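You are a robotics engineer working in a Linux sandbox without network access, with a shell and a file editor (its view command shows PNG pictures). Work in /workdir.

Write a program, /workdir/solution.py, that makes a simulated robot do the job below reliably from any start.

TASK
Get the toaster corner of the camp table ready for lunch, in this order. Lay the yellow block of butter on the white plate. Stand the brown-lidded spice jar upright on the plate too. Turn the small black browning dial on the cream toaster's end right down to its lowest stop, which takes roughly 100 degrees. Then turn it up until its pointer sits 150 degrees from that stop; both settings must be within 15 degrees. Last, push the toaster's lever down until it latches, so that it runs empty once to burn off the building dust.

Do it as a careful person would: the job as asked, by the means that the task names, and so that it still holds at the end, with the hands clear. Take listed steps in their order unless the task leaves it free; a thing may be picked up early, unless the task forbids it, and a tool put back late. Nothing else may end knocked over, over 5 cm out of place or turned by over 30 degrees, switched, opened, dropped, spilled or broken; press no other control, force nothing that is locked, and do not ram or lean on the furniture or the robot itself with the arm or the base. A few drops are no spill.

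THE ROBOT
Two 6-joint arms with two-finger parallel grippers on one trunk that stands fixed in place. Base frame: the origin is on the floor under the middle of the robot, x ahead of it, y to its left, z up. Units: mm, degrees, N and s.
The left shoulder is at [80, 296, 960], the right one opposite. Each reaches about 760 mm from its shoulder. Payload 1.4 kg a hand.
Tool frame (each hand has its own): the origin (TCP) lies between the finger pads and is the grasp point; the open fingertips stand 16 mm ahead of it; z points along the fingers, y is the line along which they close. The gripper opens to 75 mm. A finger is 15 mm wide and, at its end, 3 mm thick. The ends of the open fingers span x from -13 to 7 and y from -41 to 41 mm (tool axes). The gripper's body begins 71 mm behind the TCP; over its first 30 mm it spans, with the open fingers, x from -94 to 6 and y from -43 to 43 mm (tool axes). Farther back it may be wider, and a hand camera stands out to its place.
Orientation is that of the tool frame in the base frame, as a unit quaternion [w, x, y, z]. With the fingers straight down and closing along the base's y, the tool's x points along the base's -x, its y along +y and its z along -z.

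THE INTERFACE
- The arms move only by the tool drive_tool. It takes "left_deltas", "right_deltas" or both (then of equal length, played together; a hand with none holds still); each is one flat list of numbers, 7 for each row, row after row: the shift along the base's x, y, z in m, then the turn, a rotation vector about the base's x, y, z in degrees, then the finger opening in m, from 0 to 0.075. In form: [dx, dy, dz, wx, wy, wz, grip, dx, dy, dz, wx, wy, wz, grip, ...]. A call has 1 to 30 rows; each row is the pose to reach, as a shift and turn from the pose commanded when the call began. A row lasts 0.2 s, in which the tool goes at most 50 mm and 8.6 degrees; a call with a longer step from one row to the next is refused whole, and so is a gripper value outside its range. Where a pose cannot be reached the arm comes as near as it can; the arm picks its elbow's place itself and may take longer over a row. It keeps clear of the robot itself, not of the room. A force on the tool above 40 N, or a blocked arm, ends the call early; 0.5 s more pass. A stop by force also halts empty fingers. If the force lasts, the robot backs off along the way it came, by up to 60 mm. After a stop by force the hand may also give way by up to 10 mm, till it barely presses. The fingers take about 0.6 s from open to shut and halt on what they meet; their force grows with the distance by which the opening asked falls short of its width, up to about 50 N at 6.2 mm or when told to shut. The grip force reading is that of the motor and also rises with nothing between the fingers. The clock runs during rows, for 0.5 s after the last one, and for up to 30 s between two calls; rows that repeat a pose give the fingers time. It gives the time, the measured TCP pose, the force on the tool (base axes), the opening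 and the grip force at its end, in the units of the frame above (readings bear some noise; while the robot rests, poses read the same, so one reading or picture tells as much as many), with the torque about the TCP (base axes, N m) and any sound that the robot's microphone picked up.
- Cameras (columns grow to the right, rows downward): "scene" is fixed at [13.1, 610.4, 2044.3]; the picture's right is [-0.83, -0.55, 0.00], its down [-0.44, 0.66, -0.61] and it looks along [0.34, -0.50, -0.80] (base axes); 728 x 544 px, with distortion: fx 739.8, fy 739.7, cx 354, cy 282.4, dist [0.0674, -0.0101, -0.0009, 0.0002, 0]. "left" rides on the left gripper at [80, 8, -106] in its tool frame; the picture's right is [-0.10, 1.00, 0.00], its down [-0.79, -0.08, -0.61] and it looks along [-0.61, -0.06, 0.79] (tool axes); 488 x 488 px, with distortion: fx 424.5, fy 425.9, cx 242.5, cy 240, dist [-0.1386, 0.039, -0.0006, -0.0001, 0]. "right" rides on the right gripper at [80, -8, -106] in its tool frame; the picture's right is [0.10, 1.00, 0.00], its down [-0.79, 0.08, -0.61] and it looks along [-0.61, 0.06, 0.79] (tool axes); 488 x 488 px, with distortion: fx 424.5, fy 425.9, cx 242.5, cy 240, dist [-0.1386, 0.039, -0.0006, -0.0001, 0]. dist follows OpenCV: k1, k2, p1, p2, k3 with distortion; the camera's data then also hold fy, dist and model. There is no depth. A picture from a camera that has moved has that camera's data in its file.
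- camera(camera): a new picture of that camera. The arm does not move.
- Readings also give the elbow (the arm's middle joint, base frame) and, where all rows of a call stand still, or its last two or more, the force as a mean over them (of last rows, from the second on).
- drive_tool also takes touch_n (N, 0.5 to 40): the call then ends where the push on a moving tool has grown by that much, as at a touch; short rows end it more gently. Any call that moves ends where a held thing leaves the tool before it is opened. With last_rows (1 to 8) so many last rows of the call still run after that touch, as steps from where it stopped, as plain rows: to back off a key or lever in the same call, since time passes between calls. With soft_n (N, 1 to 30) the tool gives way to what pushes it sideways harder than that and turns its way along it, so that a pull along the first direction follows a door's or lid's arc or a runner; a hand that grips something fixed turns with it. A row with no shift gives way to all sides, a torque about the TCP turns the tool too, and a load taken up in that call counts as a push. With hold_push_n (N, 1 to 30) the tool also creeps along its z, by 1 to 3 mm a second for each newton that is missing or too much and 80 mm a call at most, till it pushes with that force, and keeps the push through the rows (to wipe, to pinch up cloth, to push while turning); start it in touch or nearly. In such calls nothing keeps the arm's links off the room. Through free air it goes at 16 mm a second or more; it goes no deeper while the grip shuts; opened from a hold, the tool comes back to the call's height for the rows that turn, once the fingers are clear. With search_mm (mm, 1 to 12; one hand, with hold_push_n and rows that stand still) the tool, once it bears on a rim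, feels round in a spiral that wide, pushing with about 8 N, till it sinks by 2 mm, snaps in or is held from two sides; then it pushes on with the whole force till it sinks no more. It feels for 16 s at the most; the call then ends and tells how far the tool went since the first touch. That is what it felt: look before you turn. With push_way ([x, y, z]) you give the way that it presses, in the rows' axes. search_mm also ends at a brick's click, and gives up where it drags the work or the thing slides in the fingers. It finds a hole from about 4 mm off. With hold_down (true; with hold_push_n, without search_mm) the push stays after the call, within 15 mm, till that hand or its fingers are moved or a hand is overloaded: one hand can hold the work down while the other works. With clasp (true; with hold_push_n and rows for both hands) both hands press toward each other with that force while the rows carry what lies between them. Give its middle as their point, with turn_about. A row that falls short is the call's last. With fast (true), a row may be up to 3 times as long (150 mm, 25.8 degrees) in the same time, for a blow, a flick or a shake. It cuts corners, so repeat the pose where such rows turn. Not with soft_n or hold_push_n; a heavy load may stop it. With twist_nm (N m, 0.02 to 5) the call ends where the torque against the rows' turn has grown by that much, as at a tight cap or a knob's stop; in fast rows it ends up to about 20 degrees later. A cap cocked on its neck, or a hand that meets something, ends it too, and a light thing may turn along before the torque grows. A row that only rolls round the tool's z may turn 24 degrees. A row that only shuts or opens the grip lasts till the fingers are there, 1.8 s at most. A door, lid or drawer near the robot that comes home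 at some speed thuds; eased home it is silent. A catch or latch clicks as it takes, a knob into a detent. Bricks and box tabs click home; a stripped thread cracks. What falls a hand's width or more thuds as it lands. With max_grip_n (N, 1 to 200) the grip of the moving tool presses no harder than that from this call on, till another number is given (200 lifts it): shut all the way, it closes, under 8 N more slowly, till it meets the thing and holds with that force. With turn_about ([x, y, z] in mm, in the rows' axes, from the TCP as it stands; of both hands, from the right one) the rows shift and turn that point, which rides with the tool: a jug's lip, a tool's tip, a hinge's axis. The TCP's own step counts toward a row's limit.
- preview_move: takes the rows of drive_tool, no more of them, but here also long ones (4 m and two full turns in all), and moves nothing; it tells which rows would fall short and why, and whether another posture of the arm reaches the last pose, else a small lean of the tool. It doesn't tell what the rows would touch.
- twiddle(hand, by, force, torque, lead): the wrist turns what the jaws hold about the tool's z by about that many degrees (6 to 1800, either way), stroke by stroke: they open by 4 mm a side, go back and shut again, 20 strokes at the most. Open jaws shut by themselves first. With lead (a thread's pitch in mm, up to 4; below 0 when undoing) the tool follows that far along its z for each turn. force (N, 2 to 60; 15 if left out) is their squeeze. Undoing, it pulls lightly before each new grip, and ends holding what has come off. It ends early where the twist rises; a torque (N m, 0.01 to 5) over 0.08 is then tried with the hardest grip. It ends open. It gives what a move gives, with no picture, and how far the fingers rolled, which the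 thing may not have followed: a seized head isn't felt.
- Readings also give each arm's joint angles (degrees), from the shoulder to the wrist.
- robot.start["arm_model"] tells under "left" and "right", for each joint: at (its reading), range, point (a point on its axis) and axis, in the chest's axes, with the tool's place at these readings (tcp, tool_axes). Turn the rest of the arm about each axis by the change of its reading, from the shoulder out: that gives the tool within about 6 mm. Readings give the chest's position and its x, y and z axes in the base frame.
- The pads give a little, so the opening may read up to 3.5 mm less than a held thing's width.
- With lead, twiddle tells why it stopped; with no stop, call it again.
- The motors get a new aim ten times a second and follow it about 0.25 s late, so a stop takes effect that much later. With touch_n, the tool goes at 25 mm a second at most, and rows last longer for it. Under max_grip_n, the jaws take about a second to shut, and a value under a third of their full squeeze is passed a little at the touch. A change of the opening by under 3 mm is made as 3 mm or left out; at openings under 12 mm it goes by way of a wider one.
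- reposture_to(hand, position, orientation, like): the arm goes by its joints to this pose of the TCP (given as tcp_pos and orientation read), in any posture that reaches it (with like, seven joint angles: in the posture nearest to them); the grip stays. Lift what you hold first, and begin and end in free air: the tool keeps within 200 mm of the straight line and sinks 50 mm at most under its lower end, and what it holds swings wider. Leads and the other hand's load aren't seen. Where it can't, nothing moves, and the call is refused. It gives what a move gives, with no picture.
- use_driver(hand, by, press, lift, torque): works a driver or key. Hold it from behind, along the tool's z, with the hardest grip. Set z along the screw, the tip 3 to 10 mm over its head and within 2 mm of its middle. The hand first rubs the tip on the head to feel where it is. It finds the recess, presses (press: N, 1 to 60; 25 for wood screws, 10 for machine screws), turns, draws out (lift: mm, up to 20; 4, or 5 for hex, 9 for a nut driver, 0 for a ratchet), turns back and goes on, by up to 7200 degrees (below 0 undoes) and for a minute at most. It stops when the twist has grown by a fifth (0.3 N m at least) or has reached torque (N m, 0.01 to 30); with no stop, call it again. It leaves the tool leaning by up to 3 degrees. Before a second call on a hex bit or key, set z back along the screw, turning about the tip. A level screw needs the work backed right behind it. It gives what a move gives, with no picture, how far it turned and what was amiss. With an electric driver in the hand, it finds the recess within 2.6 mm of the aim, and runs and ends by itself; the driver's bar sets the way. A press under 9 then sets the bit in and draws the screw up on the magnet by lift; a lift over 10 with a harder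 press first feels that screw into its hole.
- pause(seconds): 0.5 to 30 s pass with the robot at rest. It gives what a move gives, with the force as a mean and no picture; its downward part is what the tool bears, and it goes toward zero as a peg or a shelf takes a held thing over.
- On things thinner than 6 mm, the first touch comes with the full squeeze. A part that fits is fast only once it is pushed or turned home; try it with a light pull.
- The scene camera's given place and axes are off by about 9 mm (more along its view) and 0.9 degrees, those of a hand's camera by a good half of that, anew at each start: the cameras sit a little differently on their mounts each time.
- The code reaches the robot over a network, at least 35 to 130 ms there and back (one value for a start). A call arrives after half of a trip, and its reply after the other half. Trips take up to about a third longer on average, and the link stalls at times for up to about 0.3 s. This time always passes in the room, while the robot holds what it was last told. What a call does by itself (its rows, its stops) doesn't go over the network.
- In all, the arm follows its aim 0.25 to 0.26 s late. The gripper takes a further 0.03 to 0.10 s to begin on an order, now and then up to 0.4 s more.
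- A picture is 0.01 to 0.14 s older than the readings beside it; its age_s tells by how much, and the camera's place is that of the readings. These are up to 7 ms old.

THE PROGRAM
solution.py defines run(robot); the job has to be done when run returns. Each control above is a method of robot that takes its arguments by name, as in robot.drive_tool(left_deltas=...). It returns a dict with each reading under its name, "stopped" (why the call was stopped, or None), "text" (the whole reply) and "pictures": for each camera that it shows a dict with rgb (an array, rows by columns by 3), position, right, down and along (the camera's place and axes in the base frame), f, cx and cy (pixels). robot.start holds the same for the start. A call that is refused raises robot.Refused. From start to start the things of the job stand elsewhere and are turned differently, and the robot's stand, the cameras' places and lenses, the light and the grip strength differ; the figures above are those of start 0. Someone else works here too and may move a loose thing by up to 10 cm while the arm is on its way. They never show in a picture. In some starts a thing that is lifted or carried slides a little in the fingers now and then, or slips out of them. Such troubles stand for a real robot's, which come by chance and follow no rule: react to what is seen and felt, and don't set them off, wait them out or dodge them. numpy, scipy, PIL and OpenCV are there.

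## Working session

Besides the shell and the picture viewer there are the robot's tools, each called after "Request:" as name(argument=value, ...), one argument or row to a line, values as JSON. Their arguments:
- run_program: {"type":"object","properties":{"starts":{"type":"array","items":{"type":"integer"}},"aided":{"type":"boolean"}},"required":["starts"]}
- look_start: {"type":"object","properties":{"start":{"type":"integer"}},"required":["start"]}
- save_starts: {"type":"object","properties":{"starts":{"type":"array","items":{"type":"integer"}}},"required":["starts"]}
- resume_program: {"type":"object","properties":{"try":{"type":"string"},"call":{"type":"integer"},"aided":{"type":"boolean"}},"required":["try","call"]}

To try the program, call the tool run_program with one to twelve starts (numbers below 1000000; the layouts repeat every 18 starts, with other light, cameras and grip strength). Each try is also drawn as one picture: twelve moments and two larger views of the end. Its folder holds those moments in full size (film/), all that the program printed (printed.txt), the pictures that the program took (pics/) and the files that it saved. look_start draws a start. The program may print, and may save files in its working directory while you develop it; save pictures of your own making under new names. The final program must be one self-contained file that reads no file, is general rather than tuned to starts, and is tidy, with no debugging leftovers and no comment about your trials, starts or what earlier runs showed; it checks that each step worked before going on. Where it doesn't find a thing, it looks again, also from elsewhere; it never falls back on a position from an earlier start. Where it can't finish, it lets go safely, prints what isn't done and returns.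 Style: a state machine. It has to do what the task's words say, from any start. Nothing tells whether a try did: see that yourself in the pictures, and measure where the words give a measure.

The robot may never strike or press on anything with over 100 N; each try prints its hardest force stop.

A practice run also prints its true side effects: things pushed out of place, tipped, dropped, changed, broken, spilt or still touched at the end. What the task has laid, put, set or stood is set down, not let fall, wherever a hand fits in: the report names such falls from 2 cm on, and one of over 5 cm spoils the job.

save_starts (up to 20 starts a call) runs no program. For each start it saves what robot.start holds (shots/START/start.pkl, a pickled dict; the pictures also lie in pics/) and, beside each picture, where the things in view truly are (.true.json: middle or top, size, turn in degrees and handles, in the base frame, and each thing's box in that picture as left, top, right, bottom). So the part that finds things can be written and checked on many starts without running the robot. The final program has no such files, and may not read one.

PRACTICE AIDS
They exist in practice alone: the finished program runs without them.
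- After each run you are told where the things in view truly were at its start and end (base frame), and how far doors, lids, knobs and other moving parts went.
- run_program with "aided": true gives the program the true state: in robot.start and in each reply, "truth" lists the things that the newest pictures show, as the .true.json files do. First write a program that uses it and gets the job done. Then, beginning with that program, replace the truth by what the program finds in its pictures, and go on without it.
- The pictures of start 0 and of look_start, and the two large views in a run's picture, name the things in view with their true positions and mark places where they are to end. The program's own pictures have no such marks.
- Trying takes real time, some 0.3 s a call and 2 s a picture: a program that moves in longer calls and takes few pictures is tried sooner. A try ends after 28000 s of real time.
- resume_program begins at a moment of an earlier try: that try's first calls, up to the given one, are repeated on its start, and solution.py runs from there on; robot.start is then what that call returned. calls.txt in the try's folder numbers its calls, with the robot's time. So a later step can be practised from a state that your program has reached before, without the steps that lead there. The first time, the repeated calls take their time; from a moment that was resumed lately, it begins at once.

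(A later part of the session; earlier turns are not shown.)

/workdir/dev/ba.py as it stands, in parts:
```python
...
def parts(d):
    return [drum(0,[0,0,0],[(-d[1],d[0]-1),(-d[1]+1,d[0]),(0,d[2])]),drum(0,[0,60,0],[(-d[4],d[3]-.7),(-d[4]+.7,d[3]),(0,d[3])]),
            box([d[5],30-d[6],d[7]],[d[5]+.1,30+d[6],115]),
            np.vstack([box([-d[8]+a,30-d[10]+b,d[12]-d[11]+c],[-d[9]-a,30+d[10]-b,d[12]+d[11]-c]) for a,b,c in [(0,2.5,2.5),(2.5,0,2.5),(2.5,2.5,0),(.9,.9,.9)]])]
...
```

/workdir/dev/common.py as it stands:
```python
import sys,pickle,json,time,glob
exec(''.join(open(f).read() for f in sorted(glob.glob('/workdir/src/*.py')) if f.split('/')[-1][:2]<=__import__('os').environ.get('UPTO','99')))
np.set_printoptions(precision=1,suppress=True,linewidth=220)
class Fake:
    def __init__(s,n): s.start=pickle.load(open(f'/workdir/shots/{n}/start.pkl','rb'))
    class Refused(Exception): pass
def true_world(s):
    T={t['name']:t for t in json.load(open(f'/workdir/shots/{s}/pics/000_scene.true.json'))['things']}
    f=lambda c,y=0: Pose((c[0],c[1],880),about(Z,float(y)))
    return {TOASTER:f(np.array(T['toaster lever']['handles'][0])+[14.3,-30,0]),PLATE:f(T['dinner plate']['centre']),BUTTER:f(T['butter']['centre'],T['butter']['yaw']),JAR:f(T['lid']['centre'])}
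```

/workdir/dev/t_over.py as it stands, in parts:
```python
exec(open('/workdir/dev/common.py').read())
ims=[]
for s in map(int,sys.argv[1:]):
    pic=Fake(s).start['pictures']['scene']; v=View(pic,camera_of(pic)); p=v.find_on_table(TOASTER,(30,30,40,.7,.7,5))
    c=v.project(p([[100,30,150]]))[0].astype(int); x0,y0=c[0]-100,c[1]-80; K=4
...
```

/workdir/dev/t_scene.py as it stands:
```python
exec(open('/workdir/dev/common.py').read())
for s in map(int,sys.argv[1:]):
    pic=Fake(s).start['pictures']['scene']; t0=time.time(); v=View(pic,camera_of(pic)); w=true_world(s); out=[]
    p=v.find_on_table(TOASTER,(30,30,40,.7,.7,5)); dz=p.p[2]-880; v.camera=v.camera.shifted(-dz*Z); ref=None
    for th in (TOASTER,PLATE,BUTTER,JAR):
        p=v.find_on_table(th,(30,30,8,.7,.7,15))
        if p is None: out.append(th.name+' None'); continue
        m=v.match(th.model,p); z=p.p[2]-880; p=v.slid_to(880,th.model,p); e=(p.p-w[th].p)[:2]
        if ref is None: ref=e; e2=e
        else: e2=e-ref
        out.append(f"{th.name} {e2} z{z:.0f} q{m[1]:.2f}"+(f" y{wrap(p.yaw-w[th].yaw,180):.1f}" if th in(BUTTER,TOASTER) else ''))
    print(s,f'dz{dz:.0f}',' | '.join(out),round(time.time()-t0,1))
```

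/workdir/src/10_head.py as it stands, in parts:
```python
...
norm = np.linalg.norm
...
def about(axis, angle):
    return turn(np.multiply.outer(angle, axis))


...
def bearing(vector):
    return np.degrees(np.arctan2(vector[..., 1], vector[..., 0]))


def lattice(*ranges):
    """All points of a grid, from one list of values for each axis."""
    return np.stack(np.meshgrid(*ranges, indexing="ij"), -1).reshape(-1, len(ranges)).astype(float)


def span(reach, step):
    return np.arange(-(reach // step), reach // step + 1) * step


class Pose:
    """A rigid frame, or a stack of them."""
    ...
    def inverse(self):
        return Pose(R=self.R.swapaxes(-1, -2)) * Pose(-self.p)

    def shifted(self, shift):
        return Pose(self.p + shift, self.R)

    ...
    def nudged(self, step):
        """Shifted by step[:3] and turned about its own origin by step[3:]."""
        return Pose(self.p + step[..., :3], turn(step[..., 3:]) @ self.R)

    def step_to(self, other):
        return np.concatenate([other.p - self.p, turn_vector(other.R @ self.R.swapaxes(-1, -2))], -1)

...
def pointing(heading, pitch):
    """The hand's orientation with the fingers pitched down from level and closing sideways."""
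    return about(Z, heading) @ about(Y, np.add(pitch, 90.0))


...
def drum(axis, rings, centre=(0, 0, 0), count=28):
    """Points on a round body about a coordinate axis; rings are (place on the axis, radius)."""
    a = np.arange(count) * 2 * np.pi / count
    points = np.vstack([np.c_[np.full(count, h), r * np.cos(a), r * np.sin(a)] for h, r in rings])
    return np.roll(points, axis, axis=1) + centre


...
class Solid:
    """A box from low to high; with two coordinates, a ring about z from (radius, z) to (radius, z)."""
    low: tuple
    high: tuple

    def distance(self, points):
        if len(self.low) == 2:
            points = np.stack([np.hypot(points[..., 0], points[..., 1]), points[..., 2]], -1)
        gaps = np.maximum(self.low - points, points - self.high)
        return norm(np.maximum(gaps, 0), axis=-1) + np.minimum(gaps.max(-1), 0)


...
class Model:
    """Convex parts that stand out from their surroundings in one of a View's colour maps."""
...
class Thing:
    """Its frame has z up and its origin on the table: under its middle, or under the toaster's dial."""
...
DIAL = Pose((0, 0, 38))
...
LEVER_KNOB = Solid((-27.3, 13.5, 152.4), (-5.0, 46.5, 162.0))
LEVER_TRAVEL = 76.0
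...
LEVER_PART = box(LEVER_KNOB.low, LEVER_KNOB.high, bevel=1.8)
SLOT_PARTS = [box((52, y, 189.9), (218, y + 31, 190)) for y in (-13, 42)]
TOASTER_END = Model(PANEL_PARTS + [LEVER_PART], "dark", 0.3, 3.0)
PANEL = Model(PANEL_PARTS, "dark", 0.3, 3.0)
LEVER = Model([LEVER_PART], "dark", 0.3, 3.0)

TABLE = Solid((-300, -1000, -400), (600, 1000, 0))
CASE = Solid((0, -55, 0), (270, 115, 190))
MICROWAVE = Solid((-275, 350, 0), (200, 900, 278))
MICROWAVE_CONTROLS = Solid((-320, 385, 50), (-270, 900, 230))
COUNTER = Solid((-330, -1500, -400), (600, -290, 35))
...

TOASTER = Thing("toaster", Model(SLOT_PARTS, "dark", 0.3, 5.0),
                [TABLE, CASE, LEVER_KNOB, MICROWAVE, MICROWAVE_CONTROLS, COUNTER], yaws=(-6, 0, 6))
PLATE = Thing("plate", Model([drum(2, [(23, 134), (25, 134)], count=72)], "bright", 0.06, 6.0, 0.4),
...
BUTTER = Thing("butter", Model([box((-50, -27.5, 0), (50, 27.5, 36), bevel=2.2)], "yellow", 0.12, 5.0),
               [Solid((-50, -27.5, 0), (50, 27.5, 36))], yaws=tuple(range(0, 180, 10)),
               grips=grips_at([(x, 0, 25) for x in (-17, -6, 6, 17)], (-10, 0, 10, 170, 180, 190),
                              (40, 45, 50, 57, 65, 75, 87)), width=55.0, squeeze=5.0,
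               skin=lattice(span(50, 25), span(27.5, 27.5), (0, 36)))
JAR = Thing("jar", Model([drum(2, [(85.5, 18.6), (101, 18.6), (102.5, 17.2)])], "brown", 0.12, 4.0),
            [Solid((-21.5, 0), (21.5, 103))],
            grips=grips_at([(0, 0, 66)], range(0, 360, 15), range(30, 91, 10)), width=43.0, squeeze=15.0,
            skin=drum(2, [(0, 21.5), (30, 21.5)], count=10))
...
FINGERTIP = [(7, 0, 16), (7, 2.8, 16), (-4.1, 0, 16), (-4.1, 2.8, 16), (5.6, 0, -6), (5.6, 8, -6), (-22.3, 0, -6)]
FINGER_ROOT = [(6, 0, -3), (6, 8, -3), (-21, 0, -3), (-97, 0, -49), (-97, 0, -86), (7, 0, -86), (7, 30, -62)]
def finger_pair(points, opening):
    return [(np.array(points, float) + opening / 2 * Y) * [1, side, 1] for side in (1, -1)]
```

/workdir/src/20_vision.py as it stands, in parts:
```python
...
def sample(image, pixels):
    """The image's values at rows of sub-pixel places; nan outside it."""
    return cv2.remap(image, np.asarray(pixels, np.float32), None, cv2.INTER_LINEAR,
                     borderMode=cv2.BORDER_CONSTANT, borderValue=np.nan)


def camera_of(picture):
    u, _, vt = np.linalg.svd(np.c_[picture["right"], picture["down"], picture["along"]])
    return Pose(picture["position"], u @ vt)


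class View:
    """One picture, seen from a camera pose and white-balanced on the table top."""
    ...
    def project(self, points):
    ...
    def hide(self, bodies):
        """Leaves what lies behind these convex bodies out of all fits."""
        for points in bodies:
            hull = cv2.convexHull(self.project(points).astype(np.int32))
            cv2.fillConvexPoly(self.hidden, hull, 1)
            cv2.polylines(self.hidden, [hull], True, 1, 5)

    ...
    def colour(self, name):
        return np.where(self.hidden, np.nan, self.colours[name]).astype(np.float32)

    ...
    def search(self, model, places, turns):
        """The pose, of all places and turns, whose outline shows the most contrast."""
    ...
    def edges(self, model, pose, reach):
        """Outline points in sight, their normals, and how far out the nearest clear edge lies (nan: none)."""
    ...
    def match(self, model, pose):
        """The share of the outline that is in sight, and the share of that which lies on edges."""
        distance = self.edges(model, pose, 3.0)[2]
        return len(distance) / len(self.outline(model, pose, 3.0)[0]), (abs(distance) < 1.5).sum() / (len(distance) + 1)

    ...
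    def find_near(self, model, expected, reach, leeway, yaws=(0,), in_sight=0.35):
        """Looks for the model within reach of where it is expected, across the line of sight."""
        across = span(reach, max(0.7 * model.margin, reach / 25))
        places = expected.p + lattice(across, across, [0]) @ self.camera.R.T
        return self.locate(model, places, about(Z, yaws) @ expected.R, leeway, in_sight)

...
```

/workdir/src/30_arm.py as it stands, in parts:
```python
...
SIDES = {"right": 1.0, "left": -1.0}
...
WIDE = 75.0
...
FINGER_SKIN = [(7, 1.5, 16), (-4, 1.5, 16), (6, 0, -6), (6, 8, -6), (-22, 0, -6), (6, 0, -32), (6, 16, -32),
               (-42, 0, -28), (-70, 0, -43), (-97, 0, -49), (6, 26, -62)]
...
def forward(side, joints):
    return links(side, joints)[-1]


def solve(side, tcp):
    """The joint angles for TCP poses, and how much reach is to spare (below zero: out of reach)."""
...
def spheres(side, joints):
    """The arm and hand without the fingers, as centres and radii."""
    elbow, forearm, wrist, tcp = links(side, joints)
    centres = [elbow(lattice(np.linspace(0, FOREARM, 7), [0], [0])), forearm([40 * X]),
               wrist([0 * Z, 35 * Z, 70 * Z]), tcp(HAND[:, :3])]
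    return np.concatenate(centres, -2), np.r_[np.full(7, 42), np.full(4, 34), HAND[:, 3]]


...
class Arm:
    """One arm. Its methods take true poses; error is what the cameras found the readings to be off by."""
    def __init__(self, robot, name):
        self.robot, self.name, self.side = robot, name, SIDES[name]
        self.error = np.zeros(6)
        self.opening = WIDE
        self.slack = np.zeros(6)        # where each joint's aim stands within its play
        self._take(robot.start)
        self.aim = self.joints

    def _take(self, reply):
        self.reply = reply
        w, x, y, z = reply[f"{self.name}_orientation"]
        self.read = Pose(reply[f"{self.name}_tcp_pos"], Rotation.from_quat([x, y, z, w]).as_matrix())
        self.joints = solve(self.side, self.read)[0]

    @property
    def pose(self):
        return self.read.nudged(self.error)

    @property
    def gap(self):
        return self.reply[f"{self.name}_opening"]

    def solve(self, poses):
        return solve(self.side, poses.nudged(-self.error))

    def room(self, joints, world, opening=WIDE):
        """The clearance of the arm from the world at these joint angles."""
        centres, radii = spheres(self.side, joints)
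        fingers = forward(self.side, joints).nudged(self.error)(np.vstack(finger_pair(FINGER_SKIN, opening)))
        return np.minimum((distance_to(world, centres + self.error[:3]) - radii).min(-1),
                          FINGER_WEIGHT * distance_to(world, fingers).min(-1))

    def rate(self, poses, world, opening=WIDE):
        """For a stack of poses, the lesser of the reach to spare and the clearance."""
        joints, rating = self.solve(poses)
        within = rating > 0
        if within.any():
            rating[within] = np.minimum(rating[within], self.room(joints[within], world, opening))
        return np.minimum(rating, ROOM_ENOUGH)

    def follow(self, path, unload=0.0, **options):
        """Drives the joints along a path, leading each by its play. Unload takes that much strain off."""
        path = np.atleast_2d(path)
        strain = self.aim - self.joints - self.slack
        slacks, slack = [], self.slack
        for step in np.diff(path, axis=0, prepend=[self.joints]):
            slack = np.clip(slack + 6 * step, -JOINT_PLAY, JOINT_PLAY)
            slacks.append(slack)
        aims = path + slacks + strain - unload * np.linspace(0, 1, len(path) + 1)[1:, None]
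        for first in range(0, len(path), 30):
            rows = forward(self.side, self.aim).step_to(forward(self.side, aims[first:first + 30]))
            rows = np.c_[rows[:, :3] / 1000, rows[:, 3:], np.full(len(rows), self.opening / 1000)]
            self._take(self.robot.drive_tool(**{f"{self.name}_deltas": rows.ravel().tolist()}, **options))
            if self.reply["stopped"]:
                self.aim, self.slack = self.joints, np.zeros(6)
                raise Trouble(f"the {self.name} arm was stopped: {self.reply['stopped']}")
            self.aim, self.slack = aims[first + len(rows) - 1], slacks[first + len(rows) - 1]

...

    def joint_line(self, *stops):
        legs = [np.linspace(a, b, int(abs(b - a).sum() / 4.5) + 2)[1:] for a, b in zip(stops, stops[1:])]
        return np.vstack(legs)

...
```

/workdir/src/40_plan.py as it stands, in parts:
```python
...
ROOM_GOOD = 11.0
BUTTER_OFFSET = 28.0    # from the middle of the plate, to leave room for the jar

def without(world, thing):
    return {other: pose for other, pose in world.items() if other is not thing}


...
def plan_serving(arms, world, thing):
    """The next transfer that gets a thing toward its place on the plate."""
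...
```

View /workdir/dev/v.png

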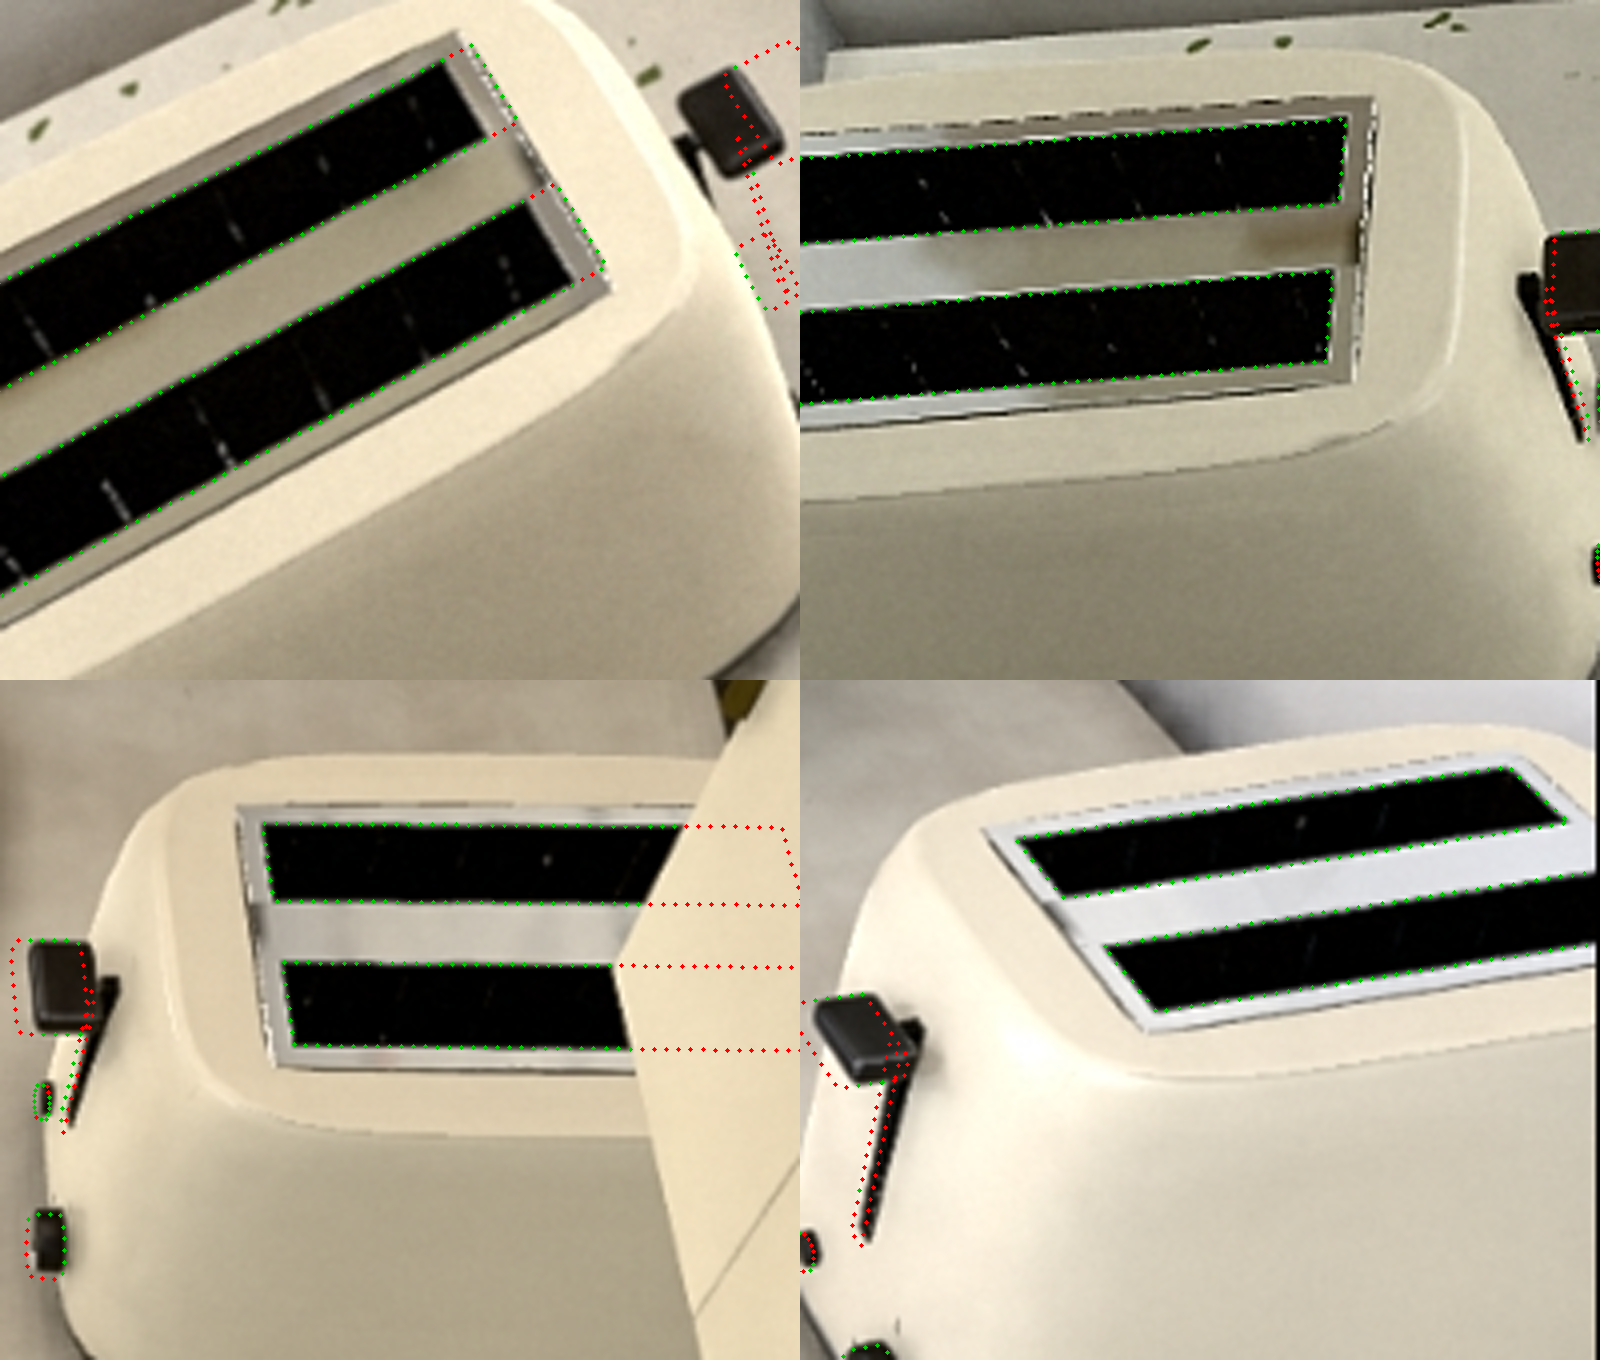

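```bash
cd /workdir; cat > dev/slots2.py <<'E'
exec(open('/workdir/dev/common.py').read())
from scipy.optimize import least_squares
R=[]
for s in range(18):
    pic=Fake(s).start['pictures']['scene']; v=View(pic,camera_of(pic)); w=true_world(s); obs=[]
    for th,m in ((PLATE,PLATE.model),(BUTTER,BUTTER.model),(JAR,JAR.model),(TOASTER,LEVER),(TOASTER,Model(PANEL_PARTS[:1],'dark',.3,3.))):
        if m.parts[0] is PANEL_PARTS[0] and v.camera.p[0]>w[TOASTER].p[0]-60: continue
        p=v.find_near(m,w[th],45,(30,30,20,.5,.5,3))
        if p is None: continue
        pts,n,d=v.edges(m,p,3.); ok=abs(d)<1.5; obs.append((w[th](pts[ok]),v.project(p(pts[ok]))+n[ok]*d[ok,None],n[ok]))
    c0=v.camera
    def res(z):
        v.camera=c0.nudged(z); return np.concatenate([((v.project(P)-T)*n).sum(1) for P,T,n in obs]+[z/[9,9,20,.6,.6,.6]*1.])
    r=least_squares(res,np.zeros(6)+.01,loss='soft_l1',f_scale=.5); res(r.x)
    im=v.colour('bright'); t=w[TOASTER]; out=[]
    for a,b in [((30,2,190),(75,2,190)),((30,57,190),(75,57,190)),((245,2,190),(195,2,190)),((245,57,190),(195,57,190)),((90,-25,190),(90,0,190)),((90,30,190),(90,5,190)),((90,30,190),(90,55,190)),((90,85,190),(90,60,190))]:
        L=np.linspace(a,b,200); pr=sample(im,v.project(t(L))[None])[0]; 
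        if not np.isfinite(pr).all() or pr[-1]>.15: out.append(np.nan); continue
        k=np.flatnonzero(pr>.33)[-1]; out.append(L[k][0 if a[0]!=b[0] else 1])
    R.append(out); print(s,len(obs),r.x,np.round(np.median(abs(r.fun)),2),np.array(out),c0.p[1].round())
print(np.nanmedian(R,0))
E
python3 dev/slots2.py
```

```text
0 4 [-20.8  -4.7 -17.5  -0.3  -0.7   0.4] 0.34 [ 50.8  50.8 214.8 214.1 -12.2  16.9  44.1  72.9] 610.0
1 5 [-5.   9.6 -5.5  0.6 -1.1  0.6] 0.16 [ 52.6  52.6 215.9 215.6 -10.9  17.6  44.9  73.3] -641.0
2 5 [-6.9 15.2  1.   0.1 -1.3 -0.2] 0.24 [ 52.6  52.6 218.1 217.9 -11.9  17.6  44.2  73.7] 556.0
3 5 [-13.5   4.9  -1.9  -0.2  -0.5  -0.4] 0.19 [ 50.1  50.1   nan   nan -12.7  17.3  43.2  73.6] -505.0
4 5 [  0.1 -20.7  17.2   0.3   0.5   0.3] 0.2 [ 51.9  51.9 216.9 216.9 -12.8  16.3  42.8  72.1] -591.0
5 5 [-11.8  -1.1 -23.9  -1.2  -0.1   0. ] 0.24 [ 50.6  50.4   nan   nan -13.9  17.4  42.3  73.9] 483.0
6 5 [ -0.3  -0.6 -14.5  -0.1   0.2  -0.4] 0.19 [ 51.7  51.7 214.6 214.6 -11.7  16.3  44.2  72.2] -680.0
7 5 [ 5.2  3.  -2.2  0.7  0.7 -0.6] 0.23 [ 52.2  51.7 215.9 216.1 -12.8  16.7  43.6  71.9] -656.0
8 4 [-15.1   1.   16.6  -0.3  -0.7   0.2] 0.36 [ 49.9  49.4   nan   nan -14.6  16.4  41.8  72.9] 543.0
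9 5 [ 8.5  0.1 14.6  0.6 -0.1  0.3] 0.21 [ 51.5  51.5 216.9 217.6 -12.3  17.9  43.7  73.4] -611.0
10 5 [-12.   -0.2  -4.4   0.1   0.3  -0.2] 0.35 [ 51.7  51.7 214.3 214.1 -11.2  16.3  44.3  73.2] 578.0
11 5 [-6.9 -0.3 -6.8 -1.  -0.2 -0.5] 0.21 [ 50.8  50.4 217.4 217.1 -12.6  17.7  43.4  72.8] 509.0
12 5 [ 0.2  8.  -9.9  0.1 -0.5 -0.8] 0.19 [ 51.9  51.3 215.4 215.1 -11.3  17.4  44.9  72.8] -560.0
13 5 [ 1.6 -0.9 -5.2  0.3  0.1 -0.1] 0.24 [ 52.4  51.9 215.6 215.9 -12.6  17.2  43.7  72.7] 550.0
14 5 [ 0.4  5.3 -6.2  0.6  0.   0.1] 0.2 [ 52.4  52.2 216.4 216.4 -11.6  16.6  44.8  72.1] -696.0
15 4 [-0.5 -6.1 12.7  0.3 -0.8  0.8] 0.12 [ 52.4  52.4 214.3 213.8 -10.7  17.2  45.1  72.3] -715.0
16 5 [-9.7 -5.9 11.9 -0.   0.5  1.8] 0.26 [ 52.2  51.7   nan   nan -11.7  17.4  44.6  73.2] -670.0
17 5 [ -6.1   7.7 -23.4  -0.3  -0.7  -0.6] 0.24 [ 50.1  50.1 215.4 215.6 -11.4  17.3  44.7  72.8] -632.0
[ 51.8  51.7 215.7 215.7 -12.1  17.2  44.1  72.9]
```

```bash
cd /workdir; sed -i 's/Model(SLOT_PARTS, "dark", 0.3, 5.0)/Model(SLOT_PARTS + [LEVER_PART], "dark", 0.5, 5.0, 0.5)/; s/box((52, y, 189.9), (218, y + 31, 190)) for y in (-13, 42)/box((51.4, y, 189.9), (216.2, y + 29.6, 190)) for y in (-12.3, 43.5)/' src/10_head.py; python3 dev/t_scene.py $(seq 0 17)
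```

```text
0 dz-0 toaster [9.8 0.8] z0 q0.97 y-0.1 | plate None | butter [-3.2  0.6] z0 q0.95 y-0.5 | jar [-2.8 -0.3] z-0 q0.95 1.1
1 dz-25 toaster [  0.1 -18.5] z-2 q0.97 y-0.6 | plate [-4.   1.5] z6 q0.92 | butter [-5.3 -0.8] z1 q0.95 y-0.3 | jar [-4.6  2.3] z-0 q0.96 0.9
2 dz-12 toaster [ -5.7 -14.8] z-1 q0.93 y0.5 | plate [-5.3 -3.3] z2 q0.76 | butter [-4.7 -4.8] z-5 q0.99 y0.2 | jar [-2.1 -7.3] z1 q0.96 1.2
3 dz5 toaster [ 1.5 -2.4] z0 q0.65 y0.0 | plate [-1.   1.2] z-1 q0.99 | butter [0.1 1.7] z-1 q0.97 y0.7 | jar [2.  0.2] z-1 q0.97 1.5
4 dz-17 toaster [11.6 15.3] z-1 q0.95 y-0.2 | plate [-1.1 -1.6] z-2 q0.99 | butter [-1.8 -0.8] z-4 q0.96 y0.5 | jar [-2.8  0.2] z1 q0.97 1.6
5 dz8 toaster [11.7 12.3] z0 q0.93 y-0.1 | plate [-1.5  3.8] z7 q0.92 | butter [-1.2  4.7] z-1 q0.97 y0.0 | jar [-2.1  4.2] z1 q0.97 1.5
6 dz12 toaster [ 3.  10.7] z1 q0.97 y0.6 | plate [-3.1 -1.1] z5 q0.93 | butter [-1.  -2.4] z-2 q0.98 y1.3 | jar [-1.8 -2.2] z-1 q0.96 0.9
7 dz-2 toaster [ 0.7 -1.1] z-0 q0.97 y0.9 | plate [-5.9 -7.1] z-2 q0.99 | butter [-2.4 -5.9] z-4 q0.98 y2.0 | jar [-0.2 -2.6] z3 q0.97 1.2
8 dz-11 toaster [5.1 7.6] z-0 q0.96 y0.5 | plate [-1.  -0.2] z0 q0.72 | butter [-0.4  1.2] z-8 q0.99 y0.1 | jar [-0.2  1.8] z-1 q0.96 1.5
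9 dz-20 toaster [-6.5 -9.8] z-1 q0.94 y-0.6 | plate [ 0.4 -2.4] z-3 q0.99 | butter [-0.7 -0. ] z-2 q0.97 y-1.1 | jar [-1.6  0.8] z-0 q0.97 1.2
10 dz6 toaster [20.7 -0.7] z1 q0.97 y-0.2 | plate [-2.9  0.1] z1 q0.56 | butter [-2.2  0.2] z-5 q0.98 y-0.3 | jar [-1.7 -0.3] z-1 q0.95 1.0
11 dz-1 toaster [ 8.1 17.1] z0 q0.92 y0.4 | plate [-1.3 -0.8] z1 q0.87 | butter [0.4 2.6] z-6 q0.96 y1.0 | jar [0.9 1.3] z-1 q0.97 1.3
12 dz-6 toaster [-11.1   3.6] z-0 q0.97 y1.0 | plate [-6.7 -1.4] z8 q0.99 | butter [-3.5 -3.9] z-1 q0.98 y1.0 | jar [-0.6 -3.9] z-1 q0.96 1.0
13 dz9 toaster [ 1.2 -1. ] z0 q0.97 y-0.3 | plate [-2.4 -1.6] z-1 q0.60 | butter [-0.8 -1.2] z-1 q0.98 y0.2 | jar [-1.8 -0.7] z-1 q0.95 1.0
14 dz-6 toaster [ 7.1 -6.8] z-0 q0.97 y-0.2 | plate [-3.7 -3.2] z3 q0.98 | butter [-3.  -2.7] z-2 q0.77 y-0.2 | jar [-3.1 -1.1] z0 q0.97 1.4
15 dz-36 toaster [ 4.2 -1.5] z-2 q0.97 y-0.6 | plate [-2.2  2.5] z7 q0.99 | butter None | jar [-3.7  1.7] z-1 q0.96 0.9
16 dz-10 toaster [35.8 -3.8] z-1 q0.96 y-1.6 | plate [4.1 3.2] z1 q0.95 | butter [-2.3  3.2] z-7 q0.82 y-2.0 | jar [-6.4  2.3] z2 q0.97 1.5
17 dz21 toaster [-7.7  2.1] z1 q0.94 y0.1 | plate [-3.3  2.6] z4 q0.95 | butter [-1.4 -1.1] z3 q0.94 y1.4 | jar [ 0.1 -1.7] z-2 q0.97 1.6
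```

```bash
cd /workdir; sed -i 's/box((51.4, y, 189.9), (216.2, y + 29.6, 190)) for y in (-12.3, 43.5)/box((51.2, y, 189.9), (216.5, y + 30, 190)) for y in (-12.6, 43.2)/' src/10_head.py
python3 - <<'E'
s=open('/workdir/src/30_arm.py').read()
s=s.replace('''        self.aim = self.joints

    def _take(self, reply):
        self.reply = reply
        w, x, y, z = reply[f"{self.name}_orientation"]
        self.read = Pose(reply[f"{self.name}_tcp_pos"], Rotation.from_quat([x, y, z, w]).as_matrix())
        self.joints = solve(self.side, self.read)[0]
''','''        self.aim = self.joints
        self.given_mount = self.read.inverse() * camera_of(robot.start["pictures"][name])
        self.mount = None               # the camera's pose in the tool frame, once found

    def _take(self, reply):
        self.reply = reply
        w, x, y, z = reply[f"{self.name}_orientation"]
        self.read = Pose(reply[f"{self.name}_tcp_pos"], Rotation.from_quat([x, y, z, w]).as_matrix())

    @property
    def joints(self):
        return solve(self.side, self.read)[0]

    @property
    def strain(self):
        """How far the joints' aims lie beyond them, apart from their play: the mark of a load."""
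        return self.aim - self.joints - self.slack
''')
s=s.replace('''        strain = self.aim - self.joints - self.slack
        slacks, slack''','''        slacks, slack''')
s=s.replace("aims = path + slacks + strain - unload","aims = path + slacks + self.strain - unload")
s=s.replace('''    def joint_line(self, *stops):''','''    def set_fingers(self, opening, squeeze=200, **options):
        self.opening = opening
        self.follow([self.joints] * (2 if opening else 8), max_grip_n=squeeze, **options)

    def view(self):
        """A new picture from the hand's camera, with the fingers left out."""
        picture = self.robot.camera(camera=self.name)["pictures"][self.name]
        self.read = camera_of(picture) * self.given_mount.inverse()
        if self.mount is None and self.gap > 60:
            self.mount = self._find_mount(View(picture, self.pose * self.given_mount))
        view = View(picture, self.pose * (self.mount or self.given_mount))
        view.hide(self.pose(part) for points in (FINGERTIP, FINGER_ROOT) for part in finger_pair(points, self.gap))
        return view

    def _find_mount(self, view):
        tips = Model(finger_pair(FINGERTIP, self.gap), "dark", 0.25, 1.5)
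        places = self.pose.p + lattice(span(15, 1), span(15, 1), span(15, 3)) @ view.camera.R.T
        hand = view.fit(tips, view.search(tips, places, [self.pose.R]) or self.pose, (4, 4, 4, 0.4, 0.4, 0.4))
        view.hide(hand(part) for part in finger_pair(FINGER_ROOT, self.gap))
        return hand.inverse() * view.camera if view.match(tips, hand)[1] > 0.85 else None

    def correct(self, seen, true):
        """Takes in that the hand's camera saw a thing at one pose which truly has another."""
        self.error = self.read.step_to(true * seen.inverse() * self.pose)

    def bodies(self):
        """Convex bodies that cover the arm and its fingers."""
        centres, radii = spheres(self.side, self.joints)
        ball = drum(2, [(-1, 0.5), (0, 1.15), (1, 0.5)], count=8)
        return ([centre + self.error[:3] + (radius + 10) * ball for centre, radius in zip(centres, radii)]
                + [self.pose(np.vstack(finger_pair(FINGER_SKIN, self.gap + 10)))])

    def joint_line(self, *stops):''')
open('/workdir/src/30_arm.py','w').write(s)
s=open('/workdir/src/40_plan.py').read()
s+='''
def dial_hold(toaster, tilt, swing):
    """The hand at the dial, tilted off its axis and swung about it, the fingertips just short of the case."""
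    R = pointing(0, tilt)
    hold = Pose((-TIP_GAP, 0, -4) - R @ FINGERTIP[2], R)
    return toaster * DIAL * Pose(R=about(X, swing)) * hold


def plan_strokes(arms, world):
    """The arm, the tilt and the range of swings that turn the dial farthest in one stroke, or None."""
    toaster, swings = world[TOASTER], span(90, 2.5)
    set_back = {**world, TOASTER: toaster.shifted(8 * toaster.R[:, 0])}
    best, best_score = None, 0.0
    for arm, tilt, room in product(arms, range(20, 46, 3), (4, 8, 12, 16)):
        free = arm.rate(dial_hold(toaster, tilt, swings), set_back, DIAL_OPENING) > room
        for run in np.split(swings[free], np.flatnonzero(np.diff(swings[free]) > 3) + 1):
            score = min(np.ptp(run), 45) + 1.5 * room - 0.2 * tilt if len(run) > 5 else 0.0
            if score > best_score:
                best, best_score = (arm, tilt, run[0], run[-1]), score
    return best


def plan_push(arms, world):
    """The arm and the hand's pose with its shut fingertips on top of the lever, or None."""
    toaster = world[TOASTER]
    heading, pitch = lattice(span(40, 5), range(25, 46, 5)).T
    R = pointing(heading, pitch)
    hands = toaster * Pose(LEVER_SPOT - R @ FINGERTIP[0], R)
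    set_back = {**world, TOASTER: toaster.shifted(4 * toaster.R[:, 0] - 200 * Z * 0)}
    ways = hands[:, None].shifted(np.outer(np.linspace(-LEVER_TRAVEL, 15, 5), Z))
    ratings = np.array([arm.rate(ways, set_back, 0.0).min(1) for arm in arms])
    which, best = np.unravel_index((ratings - 0.1 * abs(heading) + 0.2 * pitch).argmax(), ratings.shape)
    return (arms[which], hands[best]) if ratings[which, best] > 0 else None

'''
s=s.replace("set_back = {**world, TOASTER: toaster.shifted(4 * toaster.R[:, 0] - 200 * Z * 0)}","set_back = {**without(world, LEVER), TOASTER: toaster.shifted(4 * toaster.R[:, 0])}")
s=s.replace("BUTTER_OFFSET = 28.0 ","TIP_GAP = 1.5           # between the fingertips and the case, at the dial\nDIAL_OPENING = 42.0\nLEVER_SPOT = np.array([-14.5, 30.0, 162.0])     # where the lever is pressed\nBUTTER_OFFSET = 28.0 ")
s=s.replace("set_back = {**world, TOASTER: toaster.shifted(8 * toaster.R[:, 0])}","set_back = {**world, TOASTER: toaster.shifted(8 * toaster.R[:, 0]), LEVER: toaster}")
open('/workdir/src/40_plan.py','w').write(s)
s=open('/workdir/src/10_head.py').read()
s=s.replace('''LEVER = Model([LEVER_PART], "dark", 0.3, 3.0)\n''','')
s=s.replace("[TABLE, CASE, LEVER_KNOB, MICROWAVE, MICROWAVE_CONTROLS, COUNTER], yaws=(-6, 0, 6))","[TABLE, CASE, MICROWAVE, MICROWAVE_CONTROLS, COUNTER], yaws=(-6, 0, 6))\nLEVER = Thing(\"lever\", Model([LEVER_PART], \"dark\", 0.3, 3.0), [LEVER_KNOB])")
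open('/workdir/src/10_head.py','w').write(s)
E
cat > dev/t_dial.py <<'E'
exec(open('/workdir/dev/common.py').read())
for s in range(18):
    w=true_world(s); w[LEVER]=w[TOASTER]; arms=[Arm(Fake(s),h) for h in SIDES]
    for th in (BUTTER,JAR):
        for k in range(3):
            t=plan_serving(arms,w,th); w[th]=t.goal
            if t.goal.p[2]>885: break
    t0=time.time(); p=plan_strokes(arms,w); a,tilt,lo,hi=p; H=dial_hold(w[TOASTER],tilt,np.array([lo,hi])); sb={**w,TOASTER:w[TOASTER].shifted(8*X)}
    u=plan_push(arms,w)
    print(s,w[TOASTER].p[:2],a.name,tilt,lo,hi,'spare',a.solve(H)[1],'room',a.room(a.solve(H)[0],sb,42),'|',u and (u[0].name,round(bearing(u[1].R[:,2])),round(np.degrees(np.arcsin(-u[1].R[2,2]))),u[0].solve(u[1])[1].round()),round(time.time()-t0,1))
E
python3 dev/t_dial.py
```

```text
0 [616.3 -30. ] right 35 25.0 65.0 spare [103.3 132.5] room [16.4 17.3] | ('right', 0, 25, np.float64(36.0)) 0.3
1 [666.3 -30. ] right 35 25.0 65.0 spare [ 60.  105.4] room [16.4 17.3] | ('right', 25, 25, np.float64(23.0)) 0.2
2 [666.3  20. ] right 35 25.0 65.0 spare [38.  88.5] room [16.4 17.3] | ('left', -10, 25, np.float64(36.0)) 0.2
3 [716.3  20. ] right 32 30.0 70.0 spare [10.3 49.9] room [9.8 9.2] | None 0.2
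4 [666.3  20. ] right 35 20.0 70.0 spare [30.1 91.8] room [8.3 9.9] | ('left', -10, 25, np.float64(36.0)) 0.2
5 [616.3 -80. ] right 35 25.0 65.0 spare [122.9 137.2] room [16.4 17.3] | ('right', 0, 30, np.float64(41.0)) 0.3
6 [666.3 -30. ] right 38 20.0 75.0 spare [ 43.2 104.9] room [6.2 4.8] | ('right', 25, 25, np.float64(23.0)) 0.2
7 [716.3 -80. ] right 35 25.0 65.0 spare [31.9 68.8] room [16.4 17.3] | None 0.2
8 [666.3  20. ] right 35 25.0 65.0 spare [38.  88.5] room [16.4 17.3] | ('left', -10, 25, np.float64(36.0)) 0.2
9 [616.3 -80. ] right 35 25.0 65.0 spare [122.9 137.2] room [16.4 17.3] | ('right', 0, 30, np.float64(41.0)) 0.3
10 [666.3 -30. ] right 35 25.0 65.0 spare [ 60.  105.4] room [16.4 17.3] | ('right', 25, 25, np.float64(23.0)) 0.2
11 [666.3  20. ] right 44 47.5 75.0 spare [48.3 78. ] room [8.  9.3] | ('left', -10, 25, np.float64(36.0)) 0.2
12 [716.3  20. ] right 32 30.0 70.0 spare [10.3 49.9] room [9.8 9.2] | None 0.2
13 [716.3  20. ] right 32 30.0 70.0 spare [10.3 49.9] room [9.8 9.2] | None 0.2
14 [616.3  20. ] right 35 25.0 65.0 spare [ 79.5 128.2] room [16.4 17.3] | ('left', 0, 30, np.float64(41.0)) 0.3
15 [666.3 -80. ] right 35 25.0 65.0 spare [ 77.8 117.8] room [16.4 17.3] | ('right', 10, 25, np.float64(36.0)) 0.2
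16 [666.3 -80. ] right 35 25.0 65.0 spare [ 77.8 117.8] room [16.4 17.3] | ('right', 10, 25, np.float64(36.0)) 0.2
17 [666.3  20. ] right 35 25.0 65.0 spare [38.  88.5] room [16.4 17.3] | ('left', -10, 25, np.float64(36.0)) 0.2
```

```bash
cd /workdir; python3 - <<'E'
s=open('/workdir/src/30_arm.py').read()
s=s.replace('''    def room(self, joints, world, opening=WIDE):
        """The clearance of the arm from the world at these joint angles."""
        centres, radii = spheres(self.side, joints)
        fingers = forward(self.side, joints).nudged(self.error)(np.vstack(finger_pair(FINGER_SKIN, opening)))
''','''    def room(self, joints, world, opening=WIDE, tips=True):
        """The clearance of the arm from the world at these joint angles, with or without the fingertips."""
        centres, radii = spheres(self.side, joints)
        skin = np.vstack(finger_pair(FINGER_SKIN[0 if tips else 2:], opening))
        fingers = forward(self.side, joints).nudged(self.error)(skin)
''')
s=s.replace("def rate(self, poses, world, opening=WIDE):","def rate(self, poses, world, opening=WIDE, tips=True):").replace("self.room(joints[within], world, opening))","self.room(joints[within], world, opening, tips))")
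open('/workdir/src/30_arm.py','w').write(s)
s=open('/workdir/src/10_head.py').read()
s=s.replace('''    high: tuple

''','''    high: tuple
    rounding: float = 0.0

''')
s=s.replace('''        gaps = np.maximum(self.low - points, points - self.high)
        return norm(np.maximum(gaps, 0), axis=-1) + np.minimum(gaps.max(-1), 0)''','''        gaps = np.maximum(self.low - points, points - self.high) + self.rounding
        return norm(np.maximum(gaps, 0), axis=-1) + np.minimum(gaps.max(-1), 0) - self.rounding''')
s=s.replace("CASE = Solid((0, -55, 0), (270, 115, 190))","CASE = Solid((0, -55, -30), (270, 115, 190), rounding=28.0)")
open('/workdir/src/10_head.py','w').write(s)
s=open('/workdir/src/40_plan.py').read()
s=s.replace('''    set_back = {**world, TOASTER: toaster.shifted(8 * toaster.R[:, 0]), LEVER: toaster}\n''','')
s=s.replace("set_back, DIAL_OPENING) > room","world, DIAL_OPENING, tips=False) > room")
s=s.replace("range(20, 46, 3), (4, 8, 12, 16))","range(20, 48, 3), (2, 5, 8, 11, 15))")
s=s.replace("score = min(np.ptp(run), 45) + 1.5 * room - 0.2 * tilt","score = 0.6 * min(np.ptp(run), 45) + 1.5 * room - 0.2 * tilt")
s=s.replace('''    set_back = {**without(world, LEVER), TOASTER: toaster.shifted(4 * toaster.R[:, 0])}\n''','')
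s=s.replace("arm.rate(ways, set_back, 0.0).min(1)","arm.rate(ways, without(world, LEVER), 0.0, tips=False).min(1)")
s=s.replace("range(25, 46, 5)).T","np.arange(5, 41, 2.5)).T")
s=s.replace("np.linspace(-LEVER_TRAVEL, 15, 5)","np.linspace(-LEVER_TRAVEL, 8, 5)")
open('/workdir/src/40_plan.py','w').write(s)
E
sed -i 's/sb,42)/w,42,False)/' dev/t_dial.py; python3 dev/t_dial.py
```

```text
0 [616.3 -30. ] right 35 35.0 65.0 spare [118.2 132.5] room [16.6 17.3] | ('right', 0, 25, np.float64(36.0)) 0.4
1 [666.3 -30. ] right 35 35.0 65.0 spare [ 73.6 105.4] room [16.6 17.3] | ('right', 0, 18, np.float64(30.0)) 0.3
2 [666.3  20. ] right 35 35.0 65.0 spare [53.3 88.5] room [16.6 17.3] | ('left', -5, 25, np.float64(32.0)) 0.3
3 [716.3  20. ] right 35 40.0 65.0 spare [16.  42.1] room [16.8 17.3] | ('left', 0, 12, np.float64(33.0)) 0.3
4 [666.3  20. ] right 38 42.5 67.5 spare [56.7 85.1] room [16.7 16.1] | ('left', -5, 25, np.float64(32.0)) 0.3
5 [616.3 -80. ] right 35 35.0 65.0 spare [135.8 137.2] room [16.6 17.3] | ('right', 0, 33, np.float64(31.0)) 0.4
6 [666.3 -30. ] right 41 42.5 72.5 spare [66.6 97.6] room [11.6 11.8] | ('right', 15, 22, np.float64(29.0)) 0.3
7 [716.3 -80. ] right 35 35.0 65.0 spare [42.8 68.8] room [16.6 17.3] | ('right', 10, 15, np.float64(35.0)) 0.3
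8 [666.3  20. ] right 35 35.0 65.0 spare [53.3 88.5] room [16.6 17.3] | ('left', -5, 25, np.float64(32.0)) 0.3
9 [616.3 -80. ] right 35 35.0 65.0 spare [135.8 137.2] room [16.6 17.3] | ('right', 0, 33, np.float64(31.0)) 0.4
10 [666.3 -30. ] right 35 35.0 65.0 spare [ 73.6 105.4] room [16.6 17.3] | ('right', 10, 20, np.float64(34.0)) 0.3
11 [666.3  20. ] right 44 47.5 72.5 spare [48.3 76.5] room [12.  12.2] | ('left', -5, 25, np.float64(32.0)) 0.4
12 [716.3  20. ] right 35 40.0 65.0 spare [16.  42.1] room [16.8 17.3] | ('left', 0, 12, np.float64(33.0)) 0.3
13 [716.3  20. ] right 35 40.0 65.0 spare [16.  42.1] room [16.8 17.3] | ('left', 0, 12, np.float64(33.0)) 0.3
14 [616.3  20. ] right 35 35.0 65.0 spare [ 96.  128.2] room [16.6 17.3] | ('left', 0, 33, np.float64(31.0)) 0.4
15 [666.3 -80. ] right 35 35.0 65.0 spare [ 89.6 117.8] room [16.6 17.3] | ('right', 0, 22, np.float64(35.0)) 0.4
16 [666.3 -80. ] right 35 35.0 65.0 spare [ 89.6 117.8] room [16.6 17.3] | ('right', 0, 22, np.float64(35.0)) 0.4
17 [666.3  20. ] right 35 35.0 65.0 spare [53.3 88.5] room [16.6 17.3] | ('left', -5, 25, np.float64(32.0)) 0.3
```

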